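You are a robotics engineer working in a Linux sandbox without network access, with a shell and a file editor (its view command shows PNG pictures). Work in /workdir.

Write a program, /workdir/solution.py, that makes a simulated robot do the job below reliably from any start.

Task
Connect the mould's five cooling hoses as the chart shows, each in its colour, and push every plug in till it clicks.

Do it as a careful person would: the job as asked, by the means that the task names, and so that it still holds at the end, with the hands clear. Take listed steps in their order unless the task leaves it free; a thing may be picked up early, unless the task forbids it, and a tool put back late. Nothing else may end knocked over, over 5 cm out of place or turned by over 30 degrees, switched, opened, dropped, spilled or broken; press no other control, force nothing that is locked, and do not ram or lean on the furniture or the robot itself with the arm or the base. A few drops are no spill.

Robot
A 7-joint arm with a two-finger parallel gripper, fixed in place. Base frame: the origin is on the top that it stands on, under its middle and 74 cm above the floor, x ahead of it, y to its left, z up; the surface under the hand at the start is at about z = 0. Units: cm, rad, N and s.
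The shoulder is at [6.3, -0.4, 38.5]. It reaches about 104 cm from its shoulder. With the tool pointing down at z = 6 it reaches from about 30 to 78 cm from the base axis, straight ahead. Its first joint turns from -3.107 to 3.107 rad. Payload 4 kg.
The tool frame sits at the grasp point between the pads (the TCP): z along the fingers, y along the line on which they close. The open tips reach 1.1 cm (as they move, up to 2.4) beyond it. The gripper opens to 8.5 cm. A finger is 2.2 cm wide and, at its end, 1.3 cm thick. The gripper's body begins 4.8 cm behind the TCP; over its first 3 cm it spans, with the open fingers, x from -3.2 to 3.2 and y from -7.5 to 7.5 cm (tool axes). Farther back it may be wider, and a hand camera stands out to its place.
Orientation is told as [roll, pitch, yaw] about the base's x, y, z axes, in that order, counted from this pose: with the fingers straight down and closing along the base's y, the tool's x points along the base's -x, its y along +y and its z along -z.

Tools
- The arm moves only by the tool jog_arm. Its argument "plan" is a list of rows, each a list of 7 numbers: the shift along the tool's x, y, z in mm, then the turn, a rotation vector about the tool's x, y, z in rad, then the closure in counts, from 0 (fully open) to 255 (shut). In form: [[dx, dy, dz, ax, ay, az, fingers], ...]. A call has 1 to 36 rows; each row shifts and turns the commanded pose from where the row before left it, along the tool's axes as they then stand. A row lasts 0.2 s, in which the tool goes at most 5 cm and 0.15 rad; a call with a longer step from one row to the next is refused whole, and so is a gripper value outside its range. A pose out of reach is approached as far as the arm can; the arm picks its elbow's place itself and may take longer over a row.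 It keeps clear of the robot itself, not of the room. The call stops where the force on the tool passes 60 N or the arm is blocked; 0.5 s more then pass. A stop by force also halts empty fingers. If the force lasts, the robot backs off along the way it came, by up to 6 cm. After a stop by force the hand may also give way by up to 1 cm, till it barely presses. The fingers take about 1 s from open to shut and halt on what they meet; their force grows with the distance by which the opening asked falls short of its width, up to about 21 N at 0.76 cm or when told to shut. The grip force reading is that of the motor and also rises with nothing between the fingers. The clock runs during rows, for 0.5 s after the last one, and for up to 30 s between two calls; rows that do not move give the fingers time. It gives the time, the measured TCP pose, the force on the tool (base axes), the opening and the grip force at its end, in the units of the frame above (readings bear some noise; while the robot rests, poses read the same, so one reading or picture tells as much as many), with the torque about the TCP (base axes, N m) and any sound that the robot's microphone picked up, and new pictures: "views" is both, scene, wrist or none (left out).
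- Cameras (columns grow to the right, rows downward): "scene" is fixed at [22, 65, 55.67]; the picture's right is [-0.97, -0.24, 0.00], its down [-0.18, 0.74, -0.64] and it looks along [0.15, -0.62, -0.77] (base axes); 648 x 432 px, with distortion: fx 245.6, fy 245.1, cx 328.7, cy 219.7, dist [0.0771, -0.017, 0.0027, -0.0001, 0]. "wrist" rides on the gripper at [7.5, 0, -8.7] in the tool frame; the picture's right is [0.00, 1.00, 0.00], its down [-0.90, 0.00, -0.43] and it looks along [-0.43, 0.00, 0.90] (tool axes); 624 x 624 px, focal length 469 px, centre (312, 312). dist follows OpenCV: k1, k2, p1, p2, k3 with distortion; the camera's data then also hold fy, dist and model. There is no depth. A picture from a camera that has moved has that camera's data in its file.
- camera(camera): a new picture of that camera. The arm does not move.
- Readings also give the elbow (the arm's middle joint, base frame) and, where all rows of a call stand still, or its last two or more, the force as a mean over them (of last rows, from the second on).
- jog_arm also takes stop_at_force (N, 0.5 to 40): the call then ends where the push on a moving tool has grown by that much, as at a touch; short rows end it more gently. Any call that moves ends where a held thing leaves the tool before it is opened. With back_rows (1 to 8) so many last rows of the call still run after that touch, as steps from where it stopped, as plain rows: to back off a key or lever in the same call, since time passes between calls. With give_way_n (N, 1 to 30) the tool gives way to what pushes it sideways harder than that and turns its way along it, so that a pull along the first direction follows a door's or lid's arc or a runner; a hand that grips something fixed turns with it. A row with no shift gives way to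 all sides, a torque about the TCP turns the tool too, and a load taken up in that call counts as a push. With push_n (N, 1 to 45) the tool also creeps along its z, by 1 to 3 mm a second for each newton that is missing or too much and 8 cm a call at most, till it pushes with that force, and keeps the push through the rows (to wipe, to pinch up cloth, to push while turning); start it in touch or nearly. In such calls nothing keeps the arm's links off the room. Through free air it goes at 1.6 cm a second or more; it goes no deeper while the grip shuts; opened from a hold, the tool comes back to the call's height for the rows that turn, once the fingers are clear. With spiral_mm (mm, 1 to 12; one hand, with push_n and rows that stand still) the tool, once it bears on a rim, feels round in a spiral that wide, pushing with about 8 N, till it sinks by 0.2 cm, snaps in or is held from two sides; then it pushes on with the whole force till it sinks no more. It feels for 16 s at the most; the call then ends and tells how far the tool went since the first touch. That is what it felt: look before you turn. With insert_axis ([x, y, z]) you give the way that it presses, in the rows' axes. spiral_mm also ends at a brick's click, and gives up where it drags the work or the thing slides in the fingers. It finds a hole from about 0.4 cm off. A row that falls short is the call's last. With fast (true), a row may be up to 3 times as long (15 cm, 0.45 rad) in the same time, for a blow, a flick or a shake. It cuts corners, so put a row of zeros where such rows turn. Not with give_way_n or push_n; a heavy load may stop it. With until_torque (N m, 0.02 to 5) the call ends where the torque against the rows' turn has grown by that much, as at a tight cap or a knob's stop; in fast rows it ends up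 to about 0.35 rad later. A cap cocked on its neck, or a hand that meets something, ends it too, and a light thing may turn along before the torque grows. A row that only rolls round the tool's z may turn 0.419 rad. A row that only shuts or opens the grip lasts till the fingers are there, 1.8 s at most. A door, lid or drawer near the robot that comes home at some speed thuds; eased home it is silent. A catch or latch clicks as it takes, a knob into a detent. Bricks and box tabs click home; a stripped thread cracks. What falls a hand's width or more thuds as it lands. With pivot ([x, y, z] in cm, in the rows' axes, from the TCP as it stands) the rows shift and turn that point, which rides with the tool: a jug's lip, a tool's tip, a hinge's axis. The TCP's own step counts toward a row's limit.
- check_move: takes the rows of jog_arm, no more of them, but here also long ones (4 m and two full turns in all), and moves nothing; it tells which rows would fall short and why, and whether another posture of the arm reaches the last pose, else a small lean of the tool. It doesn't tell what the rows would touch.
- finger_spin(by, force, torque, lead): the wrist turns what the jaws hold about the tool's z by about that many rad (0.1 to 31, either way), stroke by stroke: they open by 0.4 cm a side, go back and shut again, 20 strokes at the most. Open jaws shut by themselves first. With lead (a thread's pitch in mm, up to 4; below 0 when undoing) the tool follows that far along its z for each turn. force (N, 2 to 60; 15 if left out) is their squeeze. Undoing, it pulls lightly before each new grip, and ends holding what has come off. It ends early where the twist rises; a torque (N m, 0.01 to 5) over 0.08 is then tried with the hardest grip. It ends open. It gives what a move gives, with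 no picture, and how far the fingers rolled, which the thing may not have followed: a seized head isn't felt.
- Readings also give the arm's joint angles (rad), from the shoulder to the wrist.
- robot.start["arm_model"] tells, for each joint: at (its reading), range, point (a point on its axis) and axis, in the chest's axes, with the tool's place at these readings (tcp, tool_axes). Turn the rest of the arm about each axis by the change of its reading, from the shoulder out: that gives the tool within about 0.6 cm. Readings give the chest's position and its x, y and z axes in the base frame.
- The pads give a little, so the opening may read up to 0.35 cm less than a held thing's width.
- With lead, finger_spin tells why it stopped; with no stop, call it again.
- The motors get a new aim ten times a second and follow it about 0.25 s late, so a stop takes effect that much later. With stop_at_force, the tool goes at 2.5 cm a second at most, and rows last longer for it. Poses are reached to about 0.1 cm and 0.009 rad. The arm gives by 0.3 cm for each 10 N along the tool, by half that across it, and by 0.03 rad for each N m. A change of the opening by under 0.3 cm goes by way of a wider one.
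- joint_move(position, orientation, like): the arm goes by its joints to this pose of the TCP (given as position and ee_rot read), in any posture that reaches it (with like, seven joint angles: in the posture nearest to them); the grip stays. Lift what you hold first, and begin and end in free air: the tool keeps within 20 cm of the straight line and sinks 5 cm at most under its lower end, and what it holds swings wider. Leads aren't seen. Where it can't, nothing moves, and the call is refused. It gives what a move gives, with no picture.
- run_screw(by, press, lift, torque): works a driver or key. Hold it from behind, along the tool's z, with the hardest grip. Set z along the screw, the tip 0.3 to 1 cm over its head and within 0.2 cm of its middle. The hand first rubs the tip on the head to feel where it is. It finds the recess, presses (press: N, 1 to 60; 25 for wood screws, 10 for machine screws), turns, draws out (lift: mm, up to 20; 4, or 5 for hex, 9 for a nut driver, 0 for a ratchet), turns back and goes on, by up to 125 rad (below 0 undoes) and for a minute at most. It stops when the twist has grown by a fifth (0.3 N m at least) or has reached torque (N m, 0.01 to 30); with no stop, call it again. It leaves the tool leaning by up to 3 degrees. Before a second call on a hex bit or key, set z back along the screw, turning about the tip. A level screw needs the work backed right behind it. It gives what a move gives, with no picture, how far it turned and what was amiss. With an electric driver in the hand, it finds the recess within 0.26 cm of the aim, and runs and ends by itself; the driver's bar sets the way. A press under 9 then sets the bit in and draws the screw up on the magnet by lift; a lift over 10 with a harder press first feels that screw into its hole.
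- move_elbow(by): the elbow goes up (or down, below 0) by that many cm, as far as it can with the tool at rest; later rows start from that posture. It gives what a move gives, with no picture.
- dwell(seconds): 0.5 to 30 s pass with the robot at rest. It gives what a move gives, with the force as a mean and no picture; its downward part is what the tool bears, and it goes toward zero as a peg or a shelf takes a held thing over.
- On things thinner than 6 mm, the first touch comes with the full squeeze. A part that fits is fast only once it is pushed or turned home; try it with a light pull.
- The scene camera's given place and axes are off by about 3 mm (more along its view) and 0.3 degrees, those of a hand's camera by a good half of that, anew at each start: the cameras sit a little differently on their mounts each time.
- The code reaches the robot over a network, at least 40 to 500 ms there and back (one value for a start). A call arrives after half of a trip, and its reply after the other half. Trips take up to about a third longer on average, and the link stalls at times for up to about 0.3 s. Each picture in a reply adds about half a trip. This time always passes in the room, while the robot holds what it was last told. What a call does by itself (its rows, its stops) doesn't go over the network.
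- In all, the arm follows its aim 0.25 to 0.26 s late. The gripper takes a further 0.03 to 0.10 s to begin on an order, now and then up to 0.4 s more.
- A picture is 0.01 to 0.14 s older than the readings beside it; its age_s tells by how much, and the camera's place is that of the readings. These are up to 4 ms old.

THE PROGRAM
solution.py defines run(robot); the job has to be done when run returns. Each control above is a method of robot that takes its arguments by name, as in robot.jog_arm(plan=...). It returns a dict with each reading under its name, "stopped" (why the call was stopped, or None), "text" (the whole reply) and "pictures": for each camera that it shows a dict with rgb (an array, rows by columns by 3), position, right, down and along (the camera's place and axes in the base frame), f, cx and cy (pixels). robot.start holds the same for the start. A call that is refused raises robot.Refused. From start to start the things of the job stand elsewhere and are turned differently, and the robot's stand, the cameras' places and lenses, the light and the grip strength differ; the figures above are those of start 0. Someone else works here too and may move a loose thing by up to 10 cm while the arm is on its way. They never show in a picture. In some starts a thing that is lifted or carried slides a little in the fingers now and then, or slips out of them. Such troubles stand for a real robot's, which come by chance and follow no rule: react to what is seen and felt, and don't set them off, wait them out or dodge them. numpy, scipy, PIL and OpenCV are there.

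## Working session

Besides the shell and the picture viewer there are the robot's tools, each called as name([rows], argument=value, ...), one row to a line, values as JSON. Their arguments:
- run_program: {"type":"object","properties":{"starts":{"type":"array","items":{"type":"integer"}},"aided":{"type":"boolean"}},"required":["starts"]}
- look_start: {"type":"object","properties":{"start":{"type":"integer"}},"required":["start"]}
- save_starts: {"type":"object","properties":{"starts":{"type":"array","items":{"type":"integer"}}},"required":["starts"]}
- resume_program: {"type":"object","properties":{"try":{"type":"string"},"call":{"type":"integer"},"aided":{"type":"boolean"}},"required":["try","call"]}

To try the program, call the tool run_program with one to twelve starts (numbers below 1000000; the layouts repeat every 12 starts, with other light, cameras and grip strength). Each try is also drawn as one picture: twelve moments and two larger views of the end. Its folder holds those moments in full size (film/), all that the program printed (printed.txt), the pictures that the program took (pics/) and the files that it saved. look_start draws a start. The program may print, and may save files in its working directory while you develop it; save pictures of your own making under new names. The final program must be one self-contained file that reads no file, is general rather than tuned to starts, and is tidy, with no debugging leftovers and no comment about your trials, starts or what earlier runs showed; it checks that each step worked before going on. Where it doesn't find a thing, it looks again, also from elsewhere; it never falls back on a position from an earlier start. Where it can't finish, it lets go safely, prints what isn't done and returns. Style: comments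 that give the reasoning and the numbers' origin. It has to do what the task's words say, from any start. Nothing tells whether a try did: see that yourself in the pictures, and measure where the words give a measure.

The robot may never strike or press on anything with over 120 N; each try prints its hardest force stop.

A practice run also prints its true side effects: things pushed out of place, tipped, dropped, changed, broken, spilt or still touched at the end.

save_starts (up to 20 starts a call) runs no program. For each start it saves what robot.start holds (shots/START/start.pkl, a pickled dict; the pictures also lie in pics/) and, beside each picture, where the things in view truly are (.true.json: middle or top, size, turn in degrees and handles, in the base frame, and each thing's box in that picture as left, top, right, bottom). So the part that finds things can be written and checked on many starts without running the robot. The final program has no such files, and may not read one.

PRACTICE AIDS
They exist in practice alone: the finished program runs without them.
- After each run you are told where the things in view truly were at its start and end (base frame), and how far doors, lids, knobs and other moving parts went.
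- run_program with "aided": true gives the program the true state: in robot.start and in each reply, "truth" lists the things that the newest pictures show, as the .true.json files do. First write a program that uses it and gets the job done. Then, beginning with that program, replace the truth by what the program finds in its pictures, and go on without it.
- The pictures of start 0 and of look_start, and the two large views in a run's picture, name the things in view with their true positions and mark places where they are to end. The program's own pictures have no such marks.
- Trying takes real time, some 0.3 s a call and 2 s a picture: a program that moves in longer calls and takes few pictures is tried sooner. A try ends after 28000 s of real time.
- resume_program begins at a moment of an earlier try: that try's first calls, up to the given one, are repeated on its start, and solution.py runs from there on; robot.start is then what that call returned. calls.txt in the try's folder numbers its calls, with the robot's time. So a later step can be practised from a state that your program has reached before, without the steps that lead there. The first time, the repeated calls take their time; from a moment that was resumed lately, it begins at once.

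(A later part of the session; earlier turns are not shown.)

```bash
cd /workdir; cat dev/p1_geom.py dev/dbg.py dev/p2_arm.py
```

```text
"""Connect the mould's five cooling hoses as the chart shows.

The hand camera finds the sockets, the plugs and the run of each hose. A plug is
taken with the fingers leaning towards its tip, so that it can be stood upright
over its socket with the hose leaving freely behind it, and is pushed in till it
snaps. Units are cm, rad and N unless a name says otherwise.
"""
import itertools
import math

import cv2
import numpy as np
from scipy.optimize import least_squares
from scipy.spatial import cKDTree
from scipy.spatial.transform import Rotation

# ---------------------------------------------------------------- the job

# The chart, in working order. The hand works from the bench's front, so the hoses of
# the back row go in first, then the one that crosses the rows, then the front row.
STAGES = ((("blue", "B", "3"), ("red", "D", "5")),
          (("red", "C", "2"),),
          (("blue", "A", "6"),),
          (("black", "4", "1"),))
CHART = [line for stage in STAGES for line in stage]
COLOURS = ("red", "blue", "black")

# Sizes of the parts, measured with the hand camera.
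HOSE_LENGTH = {"red": 50.0, "blue": 42.0, "black": 26.0}  # between the plugs
HOSE_RADIUS = 0.4
PLUG_LENGTH, SLEEVE_END, HEX_END = 5.4, 3.1, 4.0  # counted from the hose's end
SLEEVE_RADIUS, HEX_RADIUS, NIPPLE_RADIUS = 0.75, 0.85, 0.4
BORE_RADIUS, SOCKET_RADIUS = 0.42, 1.0
# Socket mouths in their block's frame: u along the bench away from the manifold,
# v across it to the front, z over the bench.
MOULD = {"5": (-5.5, -2.8, 10.3), "3": (0.5, -2.8, 10.3), "2": (5.5, -2.8, 10.3),
         "6": (-5.5, 2.8, 10.3), "4": (0.5, 2.8, 10.3), "1": (5.5, 2.8, 10.3)}
MANIFOLD = {"D": (-2.8, -2.8, 7.8), "B": (2.8, -2.8, 7.8),
            "C": (-2.8, 2.8, 7.8), "A": (2.8, 2.8, 7.8)}

UP = np.array([0.0, 0.0, 1.0])
FINGERS_DOWN = np.diag([-1.0, 1.0, -1.0])  # the tool's axes at roll = pitch = yaw = 0
WIDE = 8.5  # the gripper's full opening


class Stuck(Exception):
    """A step can't be done from here; the message says which."""


class NoWay(Stuck):
    """The arm can't get to a place; it hasn't run into anything."""


def unit(v):
    v = np.asarray(v, float)
    return v / (np.linalg.norm(v, axis=-1, keepdims=True) + 1e-12)


def norm(v):
    return np.linalg.norm(v, axis=-1)


def dot(a, b):
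    return np.sum(np.multiply(a, b), axis=-1)


def across(v, axis):
    """The unit vector along the part of v that is square to the axis."""
    return unit(v - axis * dot(v, axis)[..., None])


def square_to(axis):
    """Two unit vectors square to the axis and to each other."""
    helper = np.where(np.abs(axis[..., 2:]) < 0.9, UP, [1.0, 0.0, 0.0])
    first = unit(np.cross(helper, axis))
    return first, np.cross(axis, first)


def spin(vector):
    return Rotation.from_rotvec(vector).as_matrix()


def turn_between(R0, R1):
    """The rotation vector, in base axes, that takes R0 to R1."""
    return Rotation.from_matrix(R1 @ np.swapaxes(R0, -1, -2)).as_rotvec()


def heading(angle):
    return np.stack([np.cos(angle), np.sin(angle), np.zeros_like(angle)], -1)


def wrap(angle):
    return (angle + math.pi) % (2 * math.pi) - math.pi


def resample(line, step):
    """Points along a polyline, at most step apart."""
    s = np.r_[0, np.cumsum(norm(np.diff(line, axis=0)))]
    t = np.linspace(0, s[-1], max(2, int(math.ceil(s[-1] / step)) + 1))
    return np.stack([np.interp(t, s, c) for c in np.transpose(line)], -1)


import pickle, time, sys
np.set_printoptions(precision=2, suppress=True, linewidth=200)
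LOG = open('log.txt', 'a') if __name__ != 'offline' else sys.stdout
DEBUG = {'n': 0, 'truth': []}
def log(*a):
    print(*a, file=LOG, flush=True)
def _true(job):
    r = job.arm.robot.camera(camera='wrist') if 'truth' in job.arm.robot.start else {}
    T = r.get('truth', []); out = []
    C = [np.array(x['centre']) for x in T if x['name'] == 'hose plug']
    E = [np.array(e) for t in T if t['name'].endswith(' hose') for e in t['corners']]
    for c in C:
        e = min(E, key=lambda e: abs(norm(c - e) - 2.5)) if E else c
        out.append((c, unit(c - e)))
    return out
def log_plug(job, what, seen, before):
    T = _true(job); R = job.arm.R; s = ''
    if T:
        c, d = min(T, key=lambda t: norm(t[0] - seen.at(2.7))); s = f'true err {R.T @ (seen.at(2.7) - c)} axis {R.T @ (seen.axis - d)}'
    log(' ', what, 'score %.2f' % seen.score, 'moved', R.T @ (seen.at(2.7) - before.at(2.7)), R.T @ (seen.axis - before.axis), s)
def log_truth(job, what, held, mouth):
    T = _true(job); a = job.arm
    if T:
        c, d = min(T, key=lambda t: norm(t[0] - a.p)); log(' ', what, 'true tip', job.station.axes.T @ (c + 2.7 * d - mouth), 'thought', job.station.axes.T @ (a.p + a.R @ held.at(5.4) - mouth))
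def log_hoses(st, views):
    DEBUG['n'] += 1
    log('survey', DEBUG['n'], len(views), 'views', 'cpu %.0f' % time.process_time())
    for h in st.hoses:
        log('   ', h.colour, '%.2f' % h.price, *[p.socket or f'{np.round(st.local(p.at(2.7))).astype(int)} {p.score:.2f}' for p in h.plugs], 'top %.0f' % h.line[:, 2].max())
    ims = []
    for v in views[:8]:
        im = (np.clip(v.rgb, 0, 1) * 255).astype(np.uint8).copy()
        for i, h in enumerate(st.hoses):
            col = [(0, 255, 0), (255, 255, 0), (255, 0, 255), (0, 255, 255), (255, 255, 255)][i % 5]
            cv2.polylines(im, [np.int32(v.project(h.line) * 8)], False, col, 1, cv2.LINE_AA, 3)
            for p in h.plugs: cv2.arrowedLine(im, *[tuple(map(int, x)) for x in v.project(p.at(np.array([0, 5.4])))], col, 1, cv2.LINE_AA, tipLength=.3)
        ims.append(cv2.resize(im, (480, 480), interpolation=cv2.INTER_AREA))
    while len(ims) % 4: ims.append(0 * ims[0])
    if __name__ != 'offline' and ims:
        cv2.imwrite('survey%02d.jpg' % DEBUG['n'], np.vstack([np.hstack(ims[i:i + 4]) for i in range(0, len(ims), 4)])[..., ::-1])
        pickle.dump(dict(hoses=[(h.line, [p.__dict__ for p in h.plugs], h.price) for h in st.hoses], eyes=[v.given[0] for v in views], error=st.mount.error, sockets=st.sockets, q=st.arm.q, boxes=st.arm.room.boxes, blocks=st.blocks.boxes, frame=(st.origin, st.axes, st.yaw), bows=st.arm.bows), open('survey%02d.pkl' % DEBUG['n'], 'wb'))

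# ---------------------------------------------------------------- the arm

class Kinematics:
    """The arm's model from robot.start. All methods work on stacks of postures."""

    def __init__(self, start):
        model = start["arm_model"]
        chest, origin = np.array(start["chest axes"]).T, np.array(start["chest position"])
        self.at = np.array(model["at"])
        self.low, self.high = np.array(model["range"]).T
        self.points = np.array(model["point"]) @ chest.T + origin
        self.axes = unit(np.array(model["axis"]) @ chest.T)
        self.cross = np.array([np.cross(np.eye(3), a) for a in self.axes])
        self.tcp = chest @ model["tcp"] + origin
        self.tool = Rotation.from_matrix(chest @ np.array(model["tool_axes"]).T).as_matrix()

    def forward(self, q):
        """The TCP, the tool's axes, and each joint's point and axis."""
        R, shift = np.broadcast_to(np.eye(3), q.shape[:-1] + (3, 3)), 0.0
        points, axes = [], []
        for i, K in enumerate(self.cross):
            points.append(R @ self.points[i] + shift)
            axes.append(R @ self.axes[i])
            angle = (q[..., i] - self.at[i])[..., None, None]
            R = R @ (np.eye(3) + np.sin(angle) * K + (1 - np.cos(angle)) * (K @ K))
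            shift = points[i] - R @ self.points[i]
        return R @ self.tcp + shift, R @ self.tool, np.stack(points, -2), np.stack(axes, -2)

    def solve(self, p, R, q, rounds, swivel=1.0):
        """Damped Newton steps from q to the poses; swivel = 0 holds the third joint."""
        weight = np.array([1, 1, swivel, 1, 1, 1, 1])[:, None]
        for k in range(rounds + 1):
            p1, R1, points, axes = self.forward(q)
            # 30 cm, the hand's length, count as much as one radian.
            miss = np.concatenate([(p - p1) / 30, turn_between(R1, R)], -1)
            if k == rounds:
                return q, norm(miss) < 0.004
            J = weight * np.concatenate([np.cross(axes, p1[:, None] - points) / 30, axes], -1)
            damping = (0.0003 + 0.03 * np.minimum(norm(miss), 1))[:, None, None] * np.eye(6)
            step = (J @ np.linalg.solve(np.swapaxes(J, 1, 2) @ J + damping, miss[..., None]))[..., 0]
            q = q + step * np.minimum(1, 0.7 / (norm(step) + 1e-9))[:, None]
            q[:, 3] = np.clip(q[:, 3], 0.1, 2.8)  # the elbow stays bent the same way

    def room_to_limits(self, q):
        return np.minimum(q - self.low, self.high - q).min(-1)

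    def postures(self, p, R):
        """Elbow-up postures for a stack of poses, and the pose that each one is for."""
        swivels = np.array([0.0, -0.6, 0.6])
        owner = np.repeat(np.arange(len(p)), len(swivels))
        p, R, swivel = p[owner], R[owner], np.tile(swivels, len(p))
        wrist = p - 31 * R[:, :, 2] - self.points[1]  # the wrist is 31 cm behind the TCP
        q = np.tile([0.0, 0.7, 0.0, 1.4, 0.0, 1.0, 0.0], (len(p), 1))
        q[:, 0], q[:, 2] = np.arctan2(wrist[:, 1], wrist[:, 0]) + 0.5 * swivel, swivel
        x = np.einsum("nij,ni->nj", self.forward(q)[1], R[:, :, 0])
        q[:, 6] = -np.arctan2(x[:, 1], x[:, 0])
        q, reached = self.solve(p, R, q, 22, swivel=0.0)
        flipped = q * [1, 1, 1, 1, 1, -1, 1] + [0, 0, 0, 0, math.pi, 0, math.pi]
        q, owner, reached = wrap(np.r_[q, flipped]), np.r_[owner, owner], np.r_[reached, reached]
        good = reached & (self.room_to_limits(q) > 0.05) & (q[:, 3] > 0.25)
        return q[good], owner[good]


def tip_reach(opening):
    """How far the fingertips stand beyond the TCP: they swing on 5.75 cm links."""
    return math.sqrt(5.75 ** 2 - (opening / 2 - 0.57) ** 2) - 3.32


def finger_balls(opening):
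    """Balls (x, y, z, radius in tool axes) that fill the two fingers and their links."""
    y, z = opening / 2, tip_reach(opening)
    one = [(x, y + 0.6, z - back, 0.6) for x in (-0.55, 0.55) for back in (0.55, 1.5, 2.5)]
    one += [(0, y + 1.2, z - 3.6, 1.35), (0, y + 2.0, z - 5.0, 1.35), (0, y + 0.8, z - 5.2, 1.9),
            (0, y / 2 + 4.1, z / 2 - 6.1, 1.2), (0, 5.7, -7.1, 1.2), (0, y / 2 + 1.0, -5.5, 2.1)]
    one = np.array(one)
    return np.r_[one, one * [1, -1, 1, 1]]


# The rest of the hand: palm, body, plug box, camera and its arm, wrist module, wrist.
HAND_BALLS = np.array([
    (0, -1.8, -8.5, 3.0), (0, 1.8, -8.5, 3.0), (0, 0, -11.5, 4.0), (-4.4, 0, -9.6, 2.1),
    (-4.4, 0, -12, 2.1), (8.1, 0, -9.9, 2.1), (5.3, 0, -11.3, 1.3), (5.3, -3, -14.7, 2.2),
    (5.3, 0, -14.7, 2.2), (5.3, 3, -14.7, 2.2), (0, 0, -15.5, 4.3), (0, 0, -20, 4.5),
    (0, 0, -25, 5.0), (0, 0, -31, 6.0)])


class Room:
    """What the arm must keep off: upright rounded boxes, the bench, and the hoses."""

    def __init__(self):
        self.boxes = []
        self.hoses = None
        self.add((0, 4, 5), (12.5, 18, 5.5))  # the robot's plate
        self.add((-5, 17.5, 70), (0, 0, 60), radius=4.0)  # the pole on it
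        self.add((6, 0, 24), (0, 0, 15), radius=5.5)  # the arm's own foot and shoulder

    def add(self, centre, half, yaw=0.0, radius=0.0):
        self.boxes.append((np.float32(centre), np.float32(half), np.float32(spin(UP * yaw)), radius))

    def with_hoses(self, balls):
        other = Room()
        other.boxes, other.hoses = self.boxes, (cKDTree(balls[:, :3]), balls[:, 3]) if len(balls) else None
        return other

    def distance(self, points):
        """From points to the nearest box, the bench left aside."""
        flat = np.ascontiguousarray(points.reshape(-1, 3).T, np.float32)
        nearest = np.full(flat.shape[1], np.inf, np.float32)
        for centre, half, axes, radius in self.boxes:
            out = np.abs(axes.T @ (flat - centre[:, None])) - half[:, None]
            outside = np.sqrt(np.square(np.maximum(out, 0)).sum(0))
            nearest = np.minimum(nearest, outside + np.minimum(out.max(0), 0) - radius)
        return nearest.reshape(points.shape[:-1])

    def clearance(self, centres, radii):
        """The gap from each ball to the nearest hard thing."""
        return np.minimum(self.distance(centres), centres[..., 2]) - radii

    def hose_gap(self, centres, radii):
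        """The gap from each ball to the nearest hose or loose plug; 3 cm is far enough."""
        if self.hoses is None:
            return np.full(centres.shape[:-1], 3.0)
        tree, thickness = self.hoses
        far, index = tree.query(centres, distance_upper_bound=10.0)
        return np.minimum(far - np.r_[thickness, 0][index] - radii, 3.0)


def place(balls, p, R):
    """The centres of balls that ride on the tool, at a stack of poses."""
    return p[..., None, :] + balls[:, :3] @ np.swapaxes(R, -1, -2)


class Arm:
    """Moves the robot and keeps its latest readings."""

    def __init__(self, robot):
        self.robot = robot
        self.kin = Kinematics(robot.start)
        self.room = Room()
        self.closure = 0
        self.load = np.zeros((0, 4))  # balls for a plug in the fingers
        self.tether = None  # where the hose in the fingers leads to, and how far it lets the hand go
        self.bows = np.outer([0, 8, 18, 30], UP)  # the detours to try on a long move
        self.read(robot.start)

    def read(self, reply):
        self.p = np.array(reply["position"], float)
        self.R = Rotation.from_euler("xyz", reply["ee_rot"]).as_matrix() @ FINGERS_DOWN
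        self.q = np.array(reply["joint angles"], float)
        self.opening = reply["opening"]
        self.force = np.array(reply.get("mean force", reply["wrist_force"]), float)
        self.heard = str(reply.get("heard", ""))
        self.stopped = reply["stopped"]
        return reply

    # Short straight moves, by jog_arm.

    def rows_to(self, p, R, step):
        turn = self.R.T @ turn_between(self.R, R)
        count = min(30, max(1, math.ceil(max(norm(p - self.p) / step, norm(turn) / 0.1))))
        return [[*(10 * (self.R @ spin(turn * i / count)).T @ (p - self.p) / count),
                 *(turn / count), self.closure] for i in range(count)]

    def jog(self, rows, **options):
        return self.read(self.robot.jog_arm(plan=[[float(v) for v in row] for row in rows], **options))

    def still(self, count):
        return [[0, 0, 0, 0, 0, 0, self.closure]] * count

    def line(self, p, R=None, step=2.0, rest=0, **options):
        """Straight to a pose, step cm a row, then stand still for some rows."""
        return self.jog(self.rows_to(p, self.R if R is None else R, step) + self.still(rest), **options)

    def nudge(self, shift, **options):
        """Make up for what a move fell short by."""
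        return self.line(self.p + shift, rest=1, **options)

    def fingers(self, opening):
        self.closure = int(round(np.clip(255 * (1 - opening / 8.55), 0, 255)))
        return self.jog(self.still(1))

    # Long moves, planned in joint space and run by joint_move.

    def gaps(self, q, opening=None):
        """For postures, the least gap to hard things and the least gap to hoses."""
        p, R, joints, _ = self.kin.forward(q)
        hand = np.r_[finger_balls(self.opening if opening is None else opening), HAND_BALLS]
        shoulder, elbow, wrist = (joints[..., i, None, :] for i in (1, 3, 5))
        upper = shoulder + (elbow - shoulder) * np.array([[0.5], [0.75], [1.0]])
        fore = elbow + (wrist - elbow) * np.array([[0.25], [0.5], [0.75]])
        balls = np.r_[hand, self.load]
        centres = np.concatenate([place(balls, p, R), upper, fore], -2)
        radii = np.r_[balls[:, 3], 5.5, 5.5, 7.0, 5.5, 5.5, 5.5]
        soft = self.room.hose_gap(centres[..., :len(hand), :], hand[:, 3])
        return self.room.clearance(centres, radii).min(-1), soft.min(-1)

    def bands(self, starts, goals, bows, knots=13):
        """Smooth joint paths on which the TCP bows out of the straight line by a vector."""
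        t = np.linspace(0, 1, knots)[:, None]
        q = starts[:, None] + (goals - starts)[:, None] * t
        p0, p1 = self.kin.forward(starts)[0][:, None], self.kin.forward(goals)[0][:, None]
        way = p0 + (p1 - p0) * (t * t * (3 - 2 * t)) + bows[:, None] * np.sin(math.pi * t) ** 0.8
        for k in range(10):
            if k < 7:
                q[:, 1:-1] = (q[:, :-2] + 2 * q[:, 1:-1] + q[:, 2:]) / 4
            p, _, points, axes = self.kin.forward(q[:, 1:-1])
            J = np.cross(axes, p[..., None, :] - points)
            miss = (way[:, 1:-1] - p)[..., None]
            step = (J @ np.linalg.solve(np.swapaxes(J, -1, -2) @ J + 30 * np.eye(3), miss))[..., 0]
            q[:, 1:-1] = np.clip(q[:, 1:-1] + step, self.kin.low + 0.08, self.kin.high - 0.08)
        between = (q[:, :-1] + q[:, 1:]) / 2
        return np.insert(q, np.arange(1, knots), between, axis=1)

    def path_costs(self, paths):
        """Joint travel plus a price for brushing hoses; infinite near anything hard."""
        hard, soft = self.gaps(paths)
        # 2 cm to spare, but for the ends, which may lie closer to something.
        ramp = 0.5 * np.arange(paths.shape[1])
        wanted = np.minimum(2.0, np.minimum(hard[:, :1] + ramp, hard[:, -1:] + ramp[::-1]) - 0.6)
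        cost = norm(np.diff(paths, axis=1)).sum(1) + 0.6 * np.maximum(0, 1.5 - soft[:, 1:-1]).sum(1)
        if self.tether:
            p, R = self.kin.forward(paths)[:2]
            away = self.tether[0] - p
            cost += 0.5 * np.maximum(0, norm(away) - self.tether[1]).sum(1)
            if len(self.load):
                # The hose's bearing round the plug: at half a turn it would wind round the hand.
                pull = np.einsum("...ij,...i->...j", R, unit(away * [1, 1, 0]) - 0.7 * UP)
                inward = across(UP, unit(self.load[-1, :3] - self.load[0, :3]))
                bearing = np.unwrap(np.arctan2(pull[..., 1], pull @ inward), axis=1)
                cost += 0.4 * np.maximum(0, np.abs(bearing) - 2.1).sum(1)
        return np.where((hard >= wanted).all(1), cost, np.inf)

    def plan(self, goals, prices):
        """The cheapest clear path to one of the goal postures, and that goal's index."""
        order = np.argsort(norm(goals - self.q) + prices)
        for first in range(0, min(len(order), 30), 5):
            index = np.repeat(order[first:first + 5], len(self.bows))
            paths = self.bands(np.tile(self.q, (len(index), 1)), goals[index], np.resize(self.bows, (len(index), 3)))
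            costs = self.path_costs(paths) + prices[index]
            if np.isfinite(costs.min()):
                return paths[costs.argmin()], index[costs.argmin()]
        raise NoWay("there is no clear way for the arm")

    def follow(self, path, end=None):
        """Run a path in as few joint moves as keep within 1.5 cm of it."""
        marks = np.array([(0, 0, 2, 0), (8, 0, -10, 0), (0, 0, -31, 0)], float)
        p, R = self.kin.forward(path)[:2]
        planned = place(marks, p, R)
        if end is not None:
            p[-1], R[-1] = end
        here, reach = 0, len(path)
        while here < len(path) - 1:
            for there in range(min(len(path) - 1, here + reach), here, -1):
                straight = np.linspace(path[here], path[there], 2 * (there - here) + 1)
                swept = place(marks, *self.kin.forward(straight)[:2])
                off = norm(swept[:, None] - planned[here:there + 1]).max(-1).min(0).max()
                if off < 1.5:
                    break
            angles = Rotation.from_matrix(R[there] @ FINGERS_DOWN).as_euler("xyz")
            try:
                self.read(self.robot.joint_move(position=p[there].tolist(), orientation=angles.tolist(),
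                                                like=path[there].tolist()))
            except self.robot.Refused:
                log('joint_move refused', here, there, path[there])
                if there == here + 1:
                    raise NoWay("the arm refused a move") from None
                reach = (there - here) // 2
                continue
            if self.stopped:
                raise Stuck(f"the arm was stopped: {self.stopped}")
            here, reach = there, len(path)

    def travel(self, p, R, prices=0.0, near=None, opening=None):
        """Go to the handiest of a stack of poses, and give its index.

        near holds postures to keep close to; opening is set before setting out."""
        if opening is not None:
            self.fingers(opening)
        if near is None:
            goals, owner = self.kin.postures(p, R)
        else:
            goals, reached = self.kin.solve(p, R, np.broadcast_to(near, (len(p), 7)).copy(), 20)
            owner = np.flatnonzero(reached & (self.kin.room_to_limits(goals) > 0.03))
            goals = goals[owner]
        hard, soft = self.gaps(goals) if len(goals) else (np.zeros(0), np.zeros(0))
        price = (prices + np.zeros(len(p)))[owner] + self.strain(goals) + np.maximum(0, 2 - soft)
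        clear = hard > (1.5 if near is None else 0.5)
        path, index = self.plan(goals[clear], price[clear])
        index = owner[clear][index]
        self.follow(path, (p[index], R[index]))
        return index

    def reach(self, p, R, near, opening=None):
        self.travel(p[None], R[None], near=near, opening=opening)

    def strain(self, q):
        """A price for postures near a joint's limit or with the elbow swung out."""
        return 6 * np.maximum(0, 0.35 - self.kin.room_to_limits(q)) + 0.5 * np.abs(q[..., 2])
```

```bash
cd /workdir; cat dev/p3_view.py dev/p5_hold.py
```

```text
# ---------------------------------------------------------------- pictures

def ramp(x, zero, one):
    return np.clip((x - zero) / (one - zero), 0, 1)


def lookup(image, uv):
    """Bilinear values of an image at pixel positions; 0 outside it."""
    flat = np.zeros((-(-uv[..., 0].size // 1024) * 1024, 2), np.float32)
    flat[:uv[..., 0].size] = np.clip(uv.reshape(-1, 2), -9, 9999)
    values = cv2.remap(image, flat.reshape(-1, 1024, 2), None, cv2.INTER_LINEAR)
    return values.reshape(len(flat), -1)[:uv[..., 0].size].reshape(uv.shape[:-1] + image.shape[2:])


class View:
    """A picture of the hand camera: its place, and how much each pixel is of each colour."""

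    def __init__(self, picture, mount, opening):
        self.given = (np.array(picture["position"], float), Rotation.from_matrix(
            np.column_stack([picture["right"], picture["down"], picture["along"]])).as_matrix())
        self.f = picture["f"]
        self.centre = np.array([picture["cx"], picture["cy"]]) - 0.5
        self.size = np.array(picture["rgb"].shape[1::-1])
        self.correct(mount.error)
        self.open, self.sight = self.clear_of_fingers(mount, opening), None
        rgb = cv2.GaussianBlur(picture["rgb"].astype(np.float32), (0, 0), 0.6) / 255
        # The bench is grey, so the weakly coloured pixels tell the cast and the exposure.
        top = rgb.max(2)
        grey = (top - rgb.min(2) < 0.22 * top) & (top > 0.2) & (top < 0.95) & (self.open > 0)
        cast = np.median(rgb[grey], axis=0) if grey.sum() > 500 else np.full(3, 0.6, np.float32)
        self.rgb = np.minimum(rgb * (cast.mean() / cast), np.maximum(rgb, cast.mean() / cast.max()))
        r, g, b = np.moveaxis(self.rgb, -1, 0)
        top = self.rgb.max(2) + 0.04
        red = ramp((r - np.maximum(g, b)) / top, 0.22, 0.46)
        blue = ramp((b - r) / top, 0.26, 0.52)
        brass = ramp((np.minimum(r, 1.15 * g) - b) / top, 0.09, 0.26) * ramp(g / (r + 0.01), 0.5, 0.66)
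        black = ramp(top / cast.mean(), 0.74, 0.5) * (1 - np.maximum(np.maximum(red, blue), brass))
        self.maps = {"red": red, "blue": blue, "black": black, "brass": brass}
        for name, image in self.maps.items():
            self.maps[name] = (image * self.open).astype(np.float32)
        # Brass as round blobs, with the highlights on it filled in.
        filled = cv2.morphologyEx(self.maps["brass"], cv2.MORPH_CLOSE, np.ones((7, 7)))
        self.maps["fitting"] = cv2.GaussianBlur(filled, (0, 0), 2.5)

    def correct(self, error):
        eye, axes = self.given
        self.eye, self.axes = eye + axes @ error[:3], axes @ spin(error[3:])

    def clear_of_fingers(self, mount, opening):
        mask = np.ones(self.size[::-1], np.uint8)
        balls = HAND_BALLS[:0] if opening is None else np.r_[finger_balls(opening), HAND_BALLS[:2]]
        for (x, y, depth), radius in zip((balls[:, :3] - mount.place) @ mount.axes, balls[:, 3]):
            if depth > 4:
                u, v = self.centre + self.f * np.array([x, y]) / depth
                cv2.circle(mask, (int(u), int(v)), int(self.f * (radius + 0.4) / depth), 0, -1)
        return mask.astype(np.float32)

    def depth(self, points):
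        return (points - self.eye) @ self.axes[:, 2]

    def project(self, points):
        local = (points - self.eye) @ self.axes
        return self.centre + self.f * local[..., :2] / np.maximum(local[..., 2:], 1.0)

    def rays(self, uv):
        xy = (np.asarray(uv, float) - self.centre) / self.f
        return unit(np.concatenate([xy, np.ones_like(xy[..., :1])], -1) @ self.axes.T)

    def on_level(self, uv, z):
        ray = self.rays(uv)
        return self.eye + ray * (z - self.eye[2]) / np.minimum(ray[..., 2:], -0.05)

    def at(self, name, points):
        return lookup(self.maps[name], self.project(points))

    def hide_behind(self, blocks):
        """Note for each pixel how deep the camera sees before it meets one of the blocks."""
        rays = self.rays(np.stack(np.meshgrid(*(np.arange(1, n, 3) for n in self.size)), -1))
        far = np.full(rays.shape[:2], 999.0)
        for centre, half, axes, _ in blocks:
            faces = (np.array([-half, half]) - (self.eye - centre) @ axes) / (rays @ axes + 1e-9)[..., None, :]
            enter, leave = faces.min(-2).max(-1), faces.max(-2).min(-1)
            far = np.where((enter < leave) & (enter > 0), np.minimum(far, enter), far)
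        self.sight = cv2.resize((far * (rays @ self.axes[:, 2])).astype(np.float32), tuple(self.size),
                                interpolation=cv2.INTER_NEAREST)

    def shows(self, points, uv=None):
        uv = self.project(points) if uv is None else uv
        seen = lookup(self.open, uv)
        return seen if self.sight is None else seen * (self.depth(points) < lookup(self.sight, uv) + 0.3)


class Mount:
    """Where the camera sits on the tool, and the error of that: a shift and a turn."""

    def __init__(self, arm, picture):
        self.place = arm.R.T @ (np.array(picture["position"]) - arm.p)
        axes = np.column_stack([picture["right"], picture["down"], picture["along"]])
        self.axes = Rotation.from_matrix(arm.R.T @ axes).as_matrix()
        self.error = np.zeros(6)

    def poses(self, eyes, targets, downs):
        """Tool poses that aim the camera at the targets, the picture's foot towards downs."""
        along = unit(targets - eyes)
        down = across(downs, along)
        R = np.stack([np.cross(down, along), down, along + 0 * down], -1) @ self.axes.T
        return eyes - R @ self.place, R


# ---------------------------------------------------------------- the sockets

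MANIFOLD_U = -25.0  # the manifold's middle from the mould's, near enough for a first look
SOCKET_PATTERN = {**MOULD, **{k: (u + MANIFOLD_U, v, z) for k, (u, v, z) in MANIFOLD.items()}}


def block_sockets(block, pose):
    x, y, yaw = pose
    return {name: spin(UP * yaw) @ at + (x, y, 0) for name, at in block.items()}


def ring_map(view, corner, cell, cells, z):
    """How much each cell of a level grid looks like a brass disc on other ground."""
    x, y = np.meshgrid(*(corner[i] + cell * np.arange(cells) for i in (0, 1)))
    brass = view.at("brass", np.stack([x, y, np.full_like(x, z)], -1))
    k = np.arange(-math.ceil(2.4 / cell), math.ceil(2.4 / cell) + 1) * cell
    r = np.hypot(k[:, None], k)
    inner, outer = (r > 0.45) & (r < 1.0), (r > 1.7) & (r < 2.4)
    kernel = inner / inner.sum() - 1.5 * outer / outer.sum()
    return np.clip(cv2.filter2D(brass, -1, kernel.astype(np.float32)), 0, 0.6) / 0.6


def match_pattern(view, pattern, middle, span, yaws, slack):
    """The pose at which the most sockets of a pattern lie on brass discs, and its score."""
    cell = 0.25
    cells = int(2 * (span + 32) / cell)
    corner = np.asarray(middle[:2]) - (span + 32)
    wide = np.ones((2 * int(slack / cell) + 1,) * 2, np.uint8)
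    rings = {z: cv2.dilate(ring_map(view, corner, cell, cells, z), wide)
             for z in {at[2] for at in pattern.values()}}
    stride, edge, best = (2 if slack else 1), int(32 / cell), (-1.0, None)
    for yaw in yaws:
        total = 0.0
        for name, at in block_sockets(pattern, (0, 0, yaw)).items():
            i, j = np.round(at[:2] / cell).astype(int) + edge
            ring = rings[pattern[name][2]]
            total = total + ring[j:j + cells - 2 * edge:stride, i:i + cells - 2 * edge:stride]
        row, column = np.unravel_index(total.argmax(), total.shape)
        if total.max() > best[0]:
            best = (total.max(), (*(corner + cell * (edge + stride * np.array([column, row]))), yaw))
    return best[1], best[0] / len(pattern)


def sight_station(view):
    """Rough poses of the mould and the manifold in a picture from above, and a score of 0 to 1."""
    middle = view.on_level(view.centre, 9.0)
    pose, score = match_pattern(view, SOCKET_PATTERN, middle, 45, np.radians(np.arange(0, 360, 2)), 0.5)
    yaws = pose[2] + np.radians(np.arange(-8, 8.1, 1))
    mould = match_pattern(view, MOULD, pose, 2, yaws, 0)[0]
    manifold = match_pattern(view, MANIFOLD, pose[:2] + MANIFOLD_U * heading(pose[2])[:2], 3, yaws, 0)[0]
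    return mould, manifold, score


def find_bore(view, guess, span):
    """The pixel at the middle of a socket's bore, or None where it isn't plainly seen.

    Seen square on, a bore mirrors the lamp; only those that show dark are used."""
    rim = heading(np.linspace(0, 2 * math.pi, 24, endpoint=False))
    if view.shows(guess + 1.3 * rim).min() < 0.9:
        return None
    k = np.linspace(-span, span, 2 * int(span / 0.05) + 1)
    centres = guess + np.stack(np.meshgrid(k, k, [0.0]), -1).reshape(-1, 1, 3)
    inside, outside = (lookup(view.rgb[..., 0], view.project(centres + r * rim)) for r in (0.25, 0.62))
    best = (np.percentile(outside, 15, axis=1) - np.percentile(inside, 85, axis=1)).argmax()
    dark, light, middle = np.median(inside[best]), np.percentile(outside[best], 15), centres[best, 0]
    if light < 1.4 * dark + 0.05 or view.at("brass", middle + 0.7 * rim).mean() < 0.35:
        return None
    # Along each spoke, the edge is where the bore has turned half as light as its surround.
    radii = np.linspace(0.2, 0.62, 22)
    for _ in range(2):
        spokes = lookup(view.rgb[..., 0], view.project(middle + radii[:, None, None] * rim))
        level = (spokes - dark) / np.maximum(spokes[-4:].mean(0) - dark, 0.05)
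        edge = radii[0] + (radii[1] - radii[0]) * ramp(level, 0.7, 0.3).sum(0)
        middle = middle + 2 * (edge[:, None] * rim).mean(0)
    return view.project(middle) if edge.std() < 0.05 and abs(edge.mean() - BORE_RADIUS) < 0.1 else None


def calibrate(views, mould, manifold):
    """Fit the camera's mounting error and both blocks' poses to the bores in all views.

    Gives the error, the poses, and the number of bores in each view that fit."""
    def sockets(x):
        found = {**block_sockets(MOULD, x[6:9]), **block_sockets(MANIFOLD, x[9:12])}
        return {name: at + UP * x[12] for name, at in found.items()}

    def misses(x, marks):
        for view in views:
            view.correct(x[:6])
        at = sockets(x)
        return np.array([views[i].project(at[name]) - uv for i, name, uv in marks]).reshape(-1, 2)

    # The mount is said to be off by about 0.2 cm and 0.003 rad; that holds what the views leave free.
    spread = np.r_[[0.25] * 3, [0.005] * 3, [99] * 6, 0.15]
    x = first = np.r_[np.zeros(6), mould, manifold, 0.0]
    for span in (1.0, 0.4):
        marks = [(i, name, uv) for i, view in enumerate(views) for name, at in sockets(x).items()
                 for uv in [find_bore(view, at, span)] if uv is not None]
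        x = least_squares(lambda y: np.r_[misses(y, marks).ravel() / 0.5, (y - first) / spread], x,
                          loss="soft_l1", x_scale=np.minimum(spread, 0.1)).x
        off = norm(misses(x, marks))
    fitting = [(i, name) for (i, name, _), miss in zip(marks, off) if miss < 2.0]
    log('calibrate', len(marks), len(fitting), 'rms %.2f' % np.sqrt(np.mean(np.minimum(off, 2) ** 2)), 'err', x[:3], x[3:6] * 1000, 'dz %.2f' % x[12])
    calibrate.marks = marks
    return x[:6], x[6:9], x[9:12], sockets(x), fitting


# ---------------------------------------------------------------- ways to hold

# The pads are 2.2 cm wide and end 2.35 cm beyond the TCP when nearly shut. On a leaning
# hand this corner of them is the one that reaches down round a plug.
PAD_CORNER = np.array([-1.1, 0.0, 2.35])
READY = 2.3  # the opening on the way in: 0.4 cm to spare on each side of a sleeve
LEANS = np.radians([45, 35, 55, 25, 12, 0])  # of the fingers towards the tip, from square on
ROLLS = np.radians(np.r_[0:360:15, -6, 6])  # round the plug, from straight above


def holds(points, axes, leans, rolls):
    """Tool poses that put the pads on a round thing at one of the points, clear of the bench.

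    Gives the poses, and for each its point's index, its lean and how far the pads reach
    past the thing's axis."""
    index, lean, roll = (grid.ravel() for grid in np.meshgrid(np.arange(len(points)), leans, rolls))
    axis, cos, sin = axes[index], np.cos(lean)[:, None], np.sin(lean)[:, None]
    below = across(-UP + [1e-3, 0, 0], axis)
    inward = below * np.cos(roll)[:, None] + np.cross(axis, below) * np.sin(roll)[:, None]
    x, z = axis * cos - inward * sin, axis * sin + inward * cos
    R = np.stack([x, np.cross(z, x), z], -1)
    # The pads' other corner may lead by 1.5 cm at most, or it would land on the socket.
    p = points[index] + axis * np.minimum(0, 1.5 - 2.2 * cos) - R @ PAD_CORNER
    corners = np.array([(x, y * (READY / 2 + 1.3), PAD_CORNER[2]) for x in (-1.1, 1.1) for y in (-1, 1)])
    height = place(corners, p, R)[..., 2].min(1) - 0.13
    depth = np.minimum(0.7, height / np.maximum(-inward[:, 2], 1e-3))
    fits = depth > 0.2
    return (p + inward * depth[:, None])[fits], R[fits], index[fits], lean[fits], depth[fits]


def crowding(room, p, R, backs=(0.0, 1.2, 3.0, 7.0)):
    """A price for what is near the hand as it comes in along its fingers; infinite if it can't."""
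    fingers = finger_balls(READY)
    between = np.array([(x, y, z, 0.5) for x in (-0.5, 0.5) for y in (-0.6, 0.6) for z in (0.7, 1.7)])
    balls = np.r_[between, fingers, HAND_BALLS]
    pads = balls[:, 3] < 0.7
    centres = place(balls, p[:, None] - np.array(backs)[:, None] * R[:, None, :, 2], R[:, None])
    hard = (room.clearance(centres, balls[:, 3]) + 0.9 * pads).min((1, 2))
    soft = room.hose_gap(centres, balls[:, 3]).min(1)
    # The hand may brush a hose aside, but the pads mustn't land on one or take it in.
    pinched, brushed = soft[:, pads].min(1), soft[:, ~pads].min(1)
    price = 2 * np.maximum(0, 1.2 - hard) + 4 * np.maximum(0, 0.4 - pinched) + np.maximum(0, 0.8 - brushed)
    return np.where((hard > 0.3) & (pinched > -0.15) & (brushed > -2.0), price, np.inf)


def plug_holds(room, plug, leans=LEANS, rolls=ROLLS):
    """The clear holds on a plug's sleeve that let it be stood in a socket, the best first."""
    p, R, _, lean, depth = holds(plug.at(2.2)[None], plug.axis[None], leans, rolls)
    # At 45 degrees the hand clears the bench when taking the plug and the block when seating it.
    price = crowding(room, p, R) + 5 * np.maximum(0, 0.6 - depth) + 2 * np.abs(lean - LEANS[0])
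    order = [i for i in np.argsort(price) if price[i] < np.inf and depth[i] > 0.35]
    return p[order], R[order], price[order], lean[order]


def stood_up(held, headings):
    """The tool's axes that point a held plug down, the fingers towards each of the headings."""
    inward = across(UP, held.axis)
    own = np.column_stack([held.axis, inward, np.cross(held.axis, inward)])
    flat = heading(headings)
    return np.stack([0 * flat - UP, flat, np.cross(-UP, flat)], -1) @ own.T
```

```bash
cd /workdir; cat dev/p4_plug.py
```

```text
# ---------------------------------------------------------------- plugs in pictures

class Plug:
    """A plug's colour, the point where the hose enters it, and its axis towards the tip."""

    def __init__(self, colour, back, axis, score=0.0, socket=None):
        self.colour, self.back, self.axis = colour, np.asarray(back, float), unit(axis)
        self.score, self.socket = score, socket

    def moved(self, p, R):
        return Plug(self.colour, p + R @ self.back, R @ self.axis, self.score)

    def in_tool(self, p, R):
        return self.moved(-R.T @ p, R.T)

    def at(self, s):
        return self.back + np.multiply.outer(s, self.axis)

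    def apart(self, other):
        ends = np.array([0.0, PLUG_LENGTH])
        return norm(self.at(ends) - other.at(ends)).max()


def outline():
    """Points on the edges of a plug as a camera sees it. Each row holds the place (along the
    plug, sideways, towards the camera), the outward normal (along, sideways) and a weight."""
    def flank(s, radius, weight=1.0):
        return [(s, side * radius, 0, 0, side, weight) for side in (-1, 1)]

    def ring(s, radius, angles, out, weight):
        return [(s, radius * math.sin(a), radius * math.cos(a), out, 0, weight) for a in angles]

    sleeve = [row for s in (0.9, 1.5, 2.1, 2.7) for row in flank(s, SLEEVE_RADIUS)]
    sleeve += flank(0.3, 0.65) + flank(-0.4, HOSE_RADIUS)
    sleeve += ring(SLEEVE_END, SLEEVE_RADIUS, (-0.7, -0.3, 0.3, 0.7), 1, 1.5)
    sleeve += ring(0.0, 0.58, (-1.1, -0.5, 0.5, 1.1), -1, 1.0)
    brass = flank(3.7, HEX_RADIUS, 0.5) + flank(4.5, NIPPLE_RADIUS) + flank(5.0, NIPPLE_RADIUS)
    brass += ring(SLEEVE_END, SLEEVE_RADIUS, (-0.7, 0.7), -1, 0.5)
    brass += ring(PLUG_LENGTH, 0.3, (-0.5, 0.5), 1, 2.0)
    return np.array(sleeve + brass), len(sleeve)


OUTLINE, SLEEVE_ROWS = outline()


def plug_scores(views, colour, back, axis, reach, sharp=0.0):
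    """How well plug poses fit the pictures, from 0 to 1.

    Colours are compared reach cm inside and outside the outline. Highlights and reflections
    blur those, so a share of the score (sharp) can go to any step in the raw picture."""
    s, side, near, out_s, out_side, weight = OUTLINE.T
    total, count = 0.0, 0.0
    for view in views:
        ray = unit(back + 2.7 * axis - view.eye)
        sideways = unit(np.cross(axis, ray))
        # A tip that points at the camera shows its far rim in outline.
        lift = near * np.where(s == PLUG_LENGTH, np.sign(dot(ray, axis))[:, None], 1)
        frame = np.stack([axis, sideways, np.cross(axis, sideways)], 1)
        points = back[:, None] + np.stack([s + 0 * lift, side + 0 * lift, lift], -1) @ frame
        uv = view.project(points)
        normal = view.project(points + 0.1 * np.c_[out_s, out_side, 0 * s] @ frame) - uv
        length = norm(normal)[..., None] + 1e-6
        step = normal / length * np.maximum(1.2, 10 * reach * length)
        both = np.stack([uv - step, uv + step])
        inside, outside = np.concatenate([lookup(view.maps[colour], both[:, :, :SLEEVE_ROWS]),
                                          lookup(view.maps["brass"], both[:, :, SLEEVE_ROWS:])], -1)
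        fit = inside - outside
        if sharp:
            inside, outside = lookup(view.rgb, np.stack([uv - normal / length, uv + normal / length]))
            contrast = norm(inside - outside) / (norm(inside + outside) + 0.15)
            fit = (1 - sharp) * fit + sharp * 1.5 * contrast / (contrast + 0.15)
        seen = weight * view.shows(points, uv) / weight.sum()
        total, count = total + (seen * fit).sum(1), count + seen.sum(1)
    return total / np.maximum(count, min(2, len(views)))


def climb(score, x, spread, rounds, rng):
    """Random search for the best score near x, narrowing as the best samples gather."""
    scatter = np.diag(spread)
    for _ in range(rounds):
        tries = x + rng.standard_normal((100, len(x))) @ scatter
        best = tries[np.argsort(-score(tries))[:14]]
        steps, x = best - x, best.mean(0)
        scatter = np.linalg.cholesky(0.7 * steps.T @ steps / 14 + 0.3 * scatter.T @ scatter).T
    return x


def fit_plug(views, plug, stages):
    """Refine a plug's pose. A stage is (reach, sharp) for plug_scores and a search radius."""
    rng = np.random.default_rng(0)
    views = [view for view in views if view.shows(plug.at(np.array([0.0, 2.7, 5.0]))).any()] or views
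    for reach, sharp, radius in stages:
        middle, axis, turns = plug.at(2.7), plug.axis, np.array(square_to(plug.axis))

        def pose(x):
            tilted = unit(axis + x[:, 3:] @ turns)
            return middle + x[:, :3] - 2.7 * tilted, tilted

        def score(x):
            back, tilted = pose(x)
            sunk = np.maximum(0, 0.7 - back[:, 2] - tilted[:, 2] * np.array([[0.75], [HEX_END]])).max(0)
            return plug_scores(views, plug.colour, back, tilted, reach, sharp) - 0.5 * sunk

        back, axis = pose(climb(score, np.zeros(5), radius * np.array([1, 1, 1, 0.4, 0.4]), 6, rng)[None])
        plug = Plug(plug.colour, back[0], axis[0])
    plug.score = plug_scores(views, plug.colour, plug.back[None], plug.axis[None], 0.25)[0]
    return plug


ROUGH = ((0.35, 0.0, 0.5), (0.15, 0.0, 0.2))
FINE = ((0.4, 0.0, 0.6), (0.15, 0.0, 0.2), (0.1, 0.6, 0.07))


def fit_held(view, plug, R):
    """Refine the pose of a plug between the pads, which leave it only their own plane.

    One picture tells its distance by its length, but its tilt only faintly, so it is taken
    to have stayed as it was unless the picture says otherwise."""
    rng, flat = np.random.default_rng(0), R[:, 1]
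    frame = np.array([plug.axis, np.cross(flat, plug.axis), flat])

    def pose(x):
        axis = unit(plug.axis + x[:, 3:] @ frame[1:])
        return plug.at(2.2) + x[:, :3] @ frame - 2.2 * axis, axis

    def score(x, reach, sharp):
        unlikely = np.log1p((x / [0.4, 0.4, 0.12, 0.05, 0.03]) ** 2).sum(1)
        return plug_scores([view], plug.colour, *pose(x), reach, sharp) - 0.012 * unlikely

    slides = np.arange(-2.0, 2.1, 0.1)[:, None] * np.eye(5)[0]
    x = slides[score(slides, 0.3, 0.0).argmax()]
    for reach, sharp, radius in ((0.25, 0.0, 0.3), (0.12, 0.5, 0.2), (0.1, 0.75, 0.1)):
        x = climb(lambda y: score(y, reach, sharp), x, radius * np.array([0.6, 1, 0.3, 0.3, 0.1]), 9, rng)
    back, axis = pose(x[None])
    return Plug(plug.colour, back[0], axis[0], plug_scores([view], plug.colour, back, axis, 0.25)[0])


def sphere(count):
    """Directions spread evenly on a spiral."""
    z = 1 - (2 * np.arange(count) + 1) / count
    return heading(2.39996 * np.arange(count)) * np.sqrt(1 - z * z)[:, None] + z[:, None] * UP


def share(views, name, points):
    """The part of the pictures showing these points in which they are of that colour."""
    seen = np.array([view.shows(points) for view in views])
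    return (seen * [view.at(name, points) for view in views]).sum(0) / np.maximum(seen.sum(0), 2)


def plug_guesses(views, sockets):
    """Rough plug poses, the best first: brass that the pictures agree on, a sleeve behind it."""
    spots = [np.zeros((0, 3))]
    for view in views:
        blobs = view.maps["fitting"]
        peaks = np.argwhere((blobs > 0.45) & (blobs == cv2.dilate(blobs, np.ones((9, 9)))))[:150, ::-1]
        if len(peaks):
            along = view.on_level(peaks[:, None], np.arange(0.75, 25, 0.3)[:, None])
            spots.append(along[np.arange(len(peaks)), share(views, "fitting", along).argmax(1)])
    spots = np.concatenate(spots)
    spots = spots[norm((spots[:, None] - (sockets - UP)) * [1, 1, 0.8]).min(-1) > 1.5]
    if not len(spots):
        return []
    agreed, kept = share(views, "fitting", spots), []
    for i in np.argsort(-agreed):
        if agreed[i] > 0.3 and (not kept or norm(spots[kept] - spots[i]).min() > 0.7):
            kept.append(i)
    spots, axes, guesses = spots[kept[:120]], sphere(200), []
    behind = spots[:, None, None] - axes[:, None] * np.array([[1.8], [3.0]])
    for colour in COLOURS if kept else ():
        sleeve = (share(views, colour, behind) * (behind[..., 2] > 0.1)).mean(-1)
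        spot, way = np.nonzero((sleeve > 0.45) & (sleeve >= np.sort(sleeve, 1)[:, -6, None]))
        if len(spot):
            spot, way, s = np.tile(spot, 3), np.tile(way, 3), np.repeat([3.5, 4.1, 4.7], len(spot))
            back = spots[spot] - s[:, None] * axes[way]
            scores = plug_scores(views, colour, back, axes[way], 0.45)
            best = [max(np.flatnonzero(spot == i), key=scores.__getitem__) for i in set(spot)]
            guesses += [Plug(colour, back[i], axes[way[i]], scores[i]) for i in best if scores[i] > 0.22]
    return sorted(guesses, key=lambda guess: -guess.score)


# ---------------------------------------------------------------- hoses in pictures

STRIDE = 1.5  # of a traced hose


def trail_maps(view):
    """For each colour, the price of a hose's centre line at each pixel: 0 on the middle of a
    thin stripe of it, 1 on plain ground, between on wide fields and under other hoses."""
    masks = {c: cv2.morphologyEx((view.maps[c] > 0.5).astype(np.uint8), cv2.MORPH_CLOSE, np.ones((3, 3)))
             for c in COLOURS}
    anything = cv2.dilate(np.maximum.reduce([*masks.values(), view.maps["fitting"] > 0.3]), np.ones((3, 3)))
    for colour, mask in masks.items():
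        inside = cv2.distanceTransform(mask, cv2.DIST_L2, 5)
        outside = cv2.distanceTransform(1 - mask, cv2.DIST_L2, 5)
        widest = cv2.dilate(inside, np.ones((13, 13)))
        price = np.where(mask, 0.4 * (1 - inside / np.maximum(widest, 1)), np.minimum(0.4 + outside / 8, 1))
        price = np.where(mask & (widest > 12), 0.35, np.where(anything, np.minimum(price, 0.6), price))
        view.maps[colour + " trail"] = cv2.GaussianBlur(price.astype(np.float32), (0, 0), 1.0)


def trail_price(views, colour, points):
    total, count = 0.0, 0.0
    for view in views:
        uv = view.project(points)
        seen = view.shows(points, uv)
        total, count = total + seen * lookup(view.maps[colour + " trail"], uv), count + seen
    # What fewer than two pictures show is neither ruled out nor confirmed.
    missing = np.maximum(0, 2.2 - count)
    return (total + 0.55 * missing) / (count + missing)


def rank_in_cell(keys):
    """For each row, how many earlier rows round to the same whole numbers."""
    cells = np.round(keys).astype(np.int64) @ (997 ** np.arange(keys.shape[1]))
    order = np.argsort(cells, kind="stable")
    rank = np.empty(len(cells), int)
    rank[order] = np.arange(len(cells)) - np.searchsorted(cells[order], cells[order])
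    return rank


def trace(views, plug, room):
    """Follow the hose from a plug for its whole length, keeping the best ways at each stride.

    Gives those ways, each running two strides on into the far plug, and their mean prices."""
    rng = np.random.default_rng(0)
    ways, heads, prices = plug.back[None, None], -plug.axis[None], np.zeros(1)
    strides = round(HOSE_LENGTH[plug.colour] / STRIDE)
    for _ in range(strides + 2):
        parent = np.repeat(np.arange(len(ways)), max(12, 1000 // len(ways)))
        bend = rng.standard_normal((len(parent), 3)) * rng.choice([0.08, 0.25], (len(parent), 1))
        head = unit(heads[parent] + bend)
        point = ways[parent, -1] + head * HOSE_LENGTH[plug.colour] / strides
        price = prices[parent] + trail_price(views, plug.colour, point) + 2.0 * norm(head - heads[parent]) ** 2
        price += 2 * np.maximum(0, 0.3 - np.minimum(point[:, 2], room.distance(point) + 0.5))
        # No place may hold many ways, so that both branches at a crossing live on.
        keep = np.argsort(price)
        keep = keep[rank_in_cell(np.c_[point / 0.3, head / 0.25][keep]) == 0]
        keep = keep[rank_in_cell(point[keep] / 1.5) < 20][:300]
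        ways = np.concatenate([ways[parent[keep]], point[keep, None]], 1)
        heads, prices = head[keep], price[keep]
    return ways, prices / (strides + 2)


class Hose:
    """A hose as the pictures show it: its centre line, a Plug at either end (a seated one
    first), and a price that tells how poorly they show it."""

    def __init__(self, line, plugs, price):
        self.line, self.plugs, self.price = line, plugs, price
        self.colour, self.seated = plugs[0].colour, sum(plug.socket is not None for plug in plugs)

    def body(self):
        """Balls (x, y, z, radius) that fill the hose and its plugs."""
        s = np.array([0.6, 1.3, 2.0, 2.7, 3.5, 4.3, 5.0])
        line = resample(self.line, 0.5)
        return np.concatenate([np.c_[line, np.full(len(line), HOSE_RADIUS)]] + [
            np.c_[plug.at(s), np.where(s < HEX_END, 0.8, NIPPLE_RADIUS)] for plug in self.plugs])


def seated(colour, name, sockets):
    """The plug that is home in a socket: its hex rests on the mouth."""
    return Plug(colour, sockets[name] + HEX_END * UP, -UP, 0.85, name)


def loose_plugs(views, sockets):
    tried, plugs = [], []
    for guess in plug_guesses(views, sockets):
        if len(tried) < 22 and not (any(p.colour == guess.colour and p.apart(guess) < 1.5 for p in tried) or any(
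                p.score > 0.7 and norm(p.at(3.8) - guess.at(3.8)) < 1.2 for p in tried)):
            tried.append(fit_plug(views, guess, ROUGH))
    for plug in sorted(tried, key=lambda p: -p.score):
        if plug.score > 0.4 and all(norm(plug.at(3.8) - other.at(3.8)) > 1.1 for other in plugs):
            plugs.append(plug)
    return plugs


def far_plug(views, colour, ways, prices):
    """The plug that best ends one of the traced ways; its score is 0 where none is seen."""
    # The strides don't measure the length exactly, so it may sit a little either way.
    way, shift = np.repeat(np.arange(len(ways)), 5), np.tile([-1.6, -0.8, 0, 0.8, 1.6], len(ways))
    axis = unit(ways[way, -1] - ways[way, -3])
    back = ways[way, -3] + shift[:, None] * axis
    best = (plug_scores(views, colour, back, axis, 0.45) - 4 * prices[way]).argmax()
    far = fit_plug(views, Plug(colour, back[best], axis[best]), ROUGH)
    return far if far.score > 0.3 else Plug(colour, ways[way[best], -3], axis[best])


def hose_options(views, room, plug, ends, known):
    """The hose from a plug to each of the ends that it may have; known if there is but one."""
    ways, prices = trace(views, plug, room)
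    if not known:
        far = far_plug(views, plug.colour, ways, prices)
        ends = ends + [far] * all(far.apart(end) > 2 for end in ends)
    for end in ends:
        miss = np.maximum(0, norm(ways[:, -3] - end.back) - 1.2) + norm(unit(ways[:, -1] - ways[:, -3]) - end.axis)
        best = (prices + 0.05 * miss).argmin()
        if miss[best] < 4:
            line = np.r_[ways[best, :-3], [end.back]]
            price = prices[best] + 0.05 * miss[best] + 0.2 * (1.7 - plug.score - end.score)
            yield Hose(line[::-1], [end, plug], price) if end.socket else Hose(line, [plug, end], price)


def find_hoses(views, room, sockets, home):
    """All hoses that the pictures show; home names the sockets that have their plugs."""
    def gain(choice):
        total = sum(0.6 + 0.3 * hose.seated - hose.price for hose in choice)
        for one, other in itertools.combinations(choice, 2):
            if any(norm(a.at(2.7) - b.at(2.7)) < 1.1 for a in one.plugs for b in other.plugs):
                return -1.0
            total -= 0.4 * np.mean(cKDTree(resample(one.line, 0.3)).query(other.line)[0] < 0.5)
        return total

    plugs, hoses = loose_plugs(views, np.array(list(sockets.values()))), []
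    for colour in COLOURS:
        lines = [[seated(colour, name, sockets) for name in names if name in home]
                 for kind, *names in CHART if kind == colour]
        ends = [line[0] for line in lines if len(line) == 1]
        wanted = sum(2 - len(line) for line in lines)
        ends += [plug for plug in plugs if plug.colour == colour][:wanted + bool(wanted)]
        options = []
        for line in lines:
            for way in (line, line[::-1]) if len(line) == 2 else ():
                options += hose_options(views, room, way[0], way[1:], True)
        for plug in ends:
            partners = [end for end in ends if end is not plug and not (end.socket and plug.socket)]
            options += hose_options(views, room, plug, partners, False)
        choices = (choice for size in range(len(lines) + 1) for choice in itertools.combinations(options, size))
        # No more hoses can lie loose than the chart has lines not yet begun.
        hoses += max((choice for choice in choices if sum(not hose.seated for hose in choice) <= lines.count([])), key=gain)
    return hoses
```

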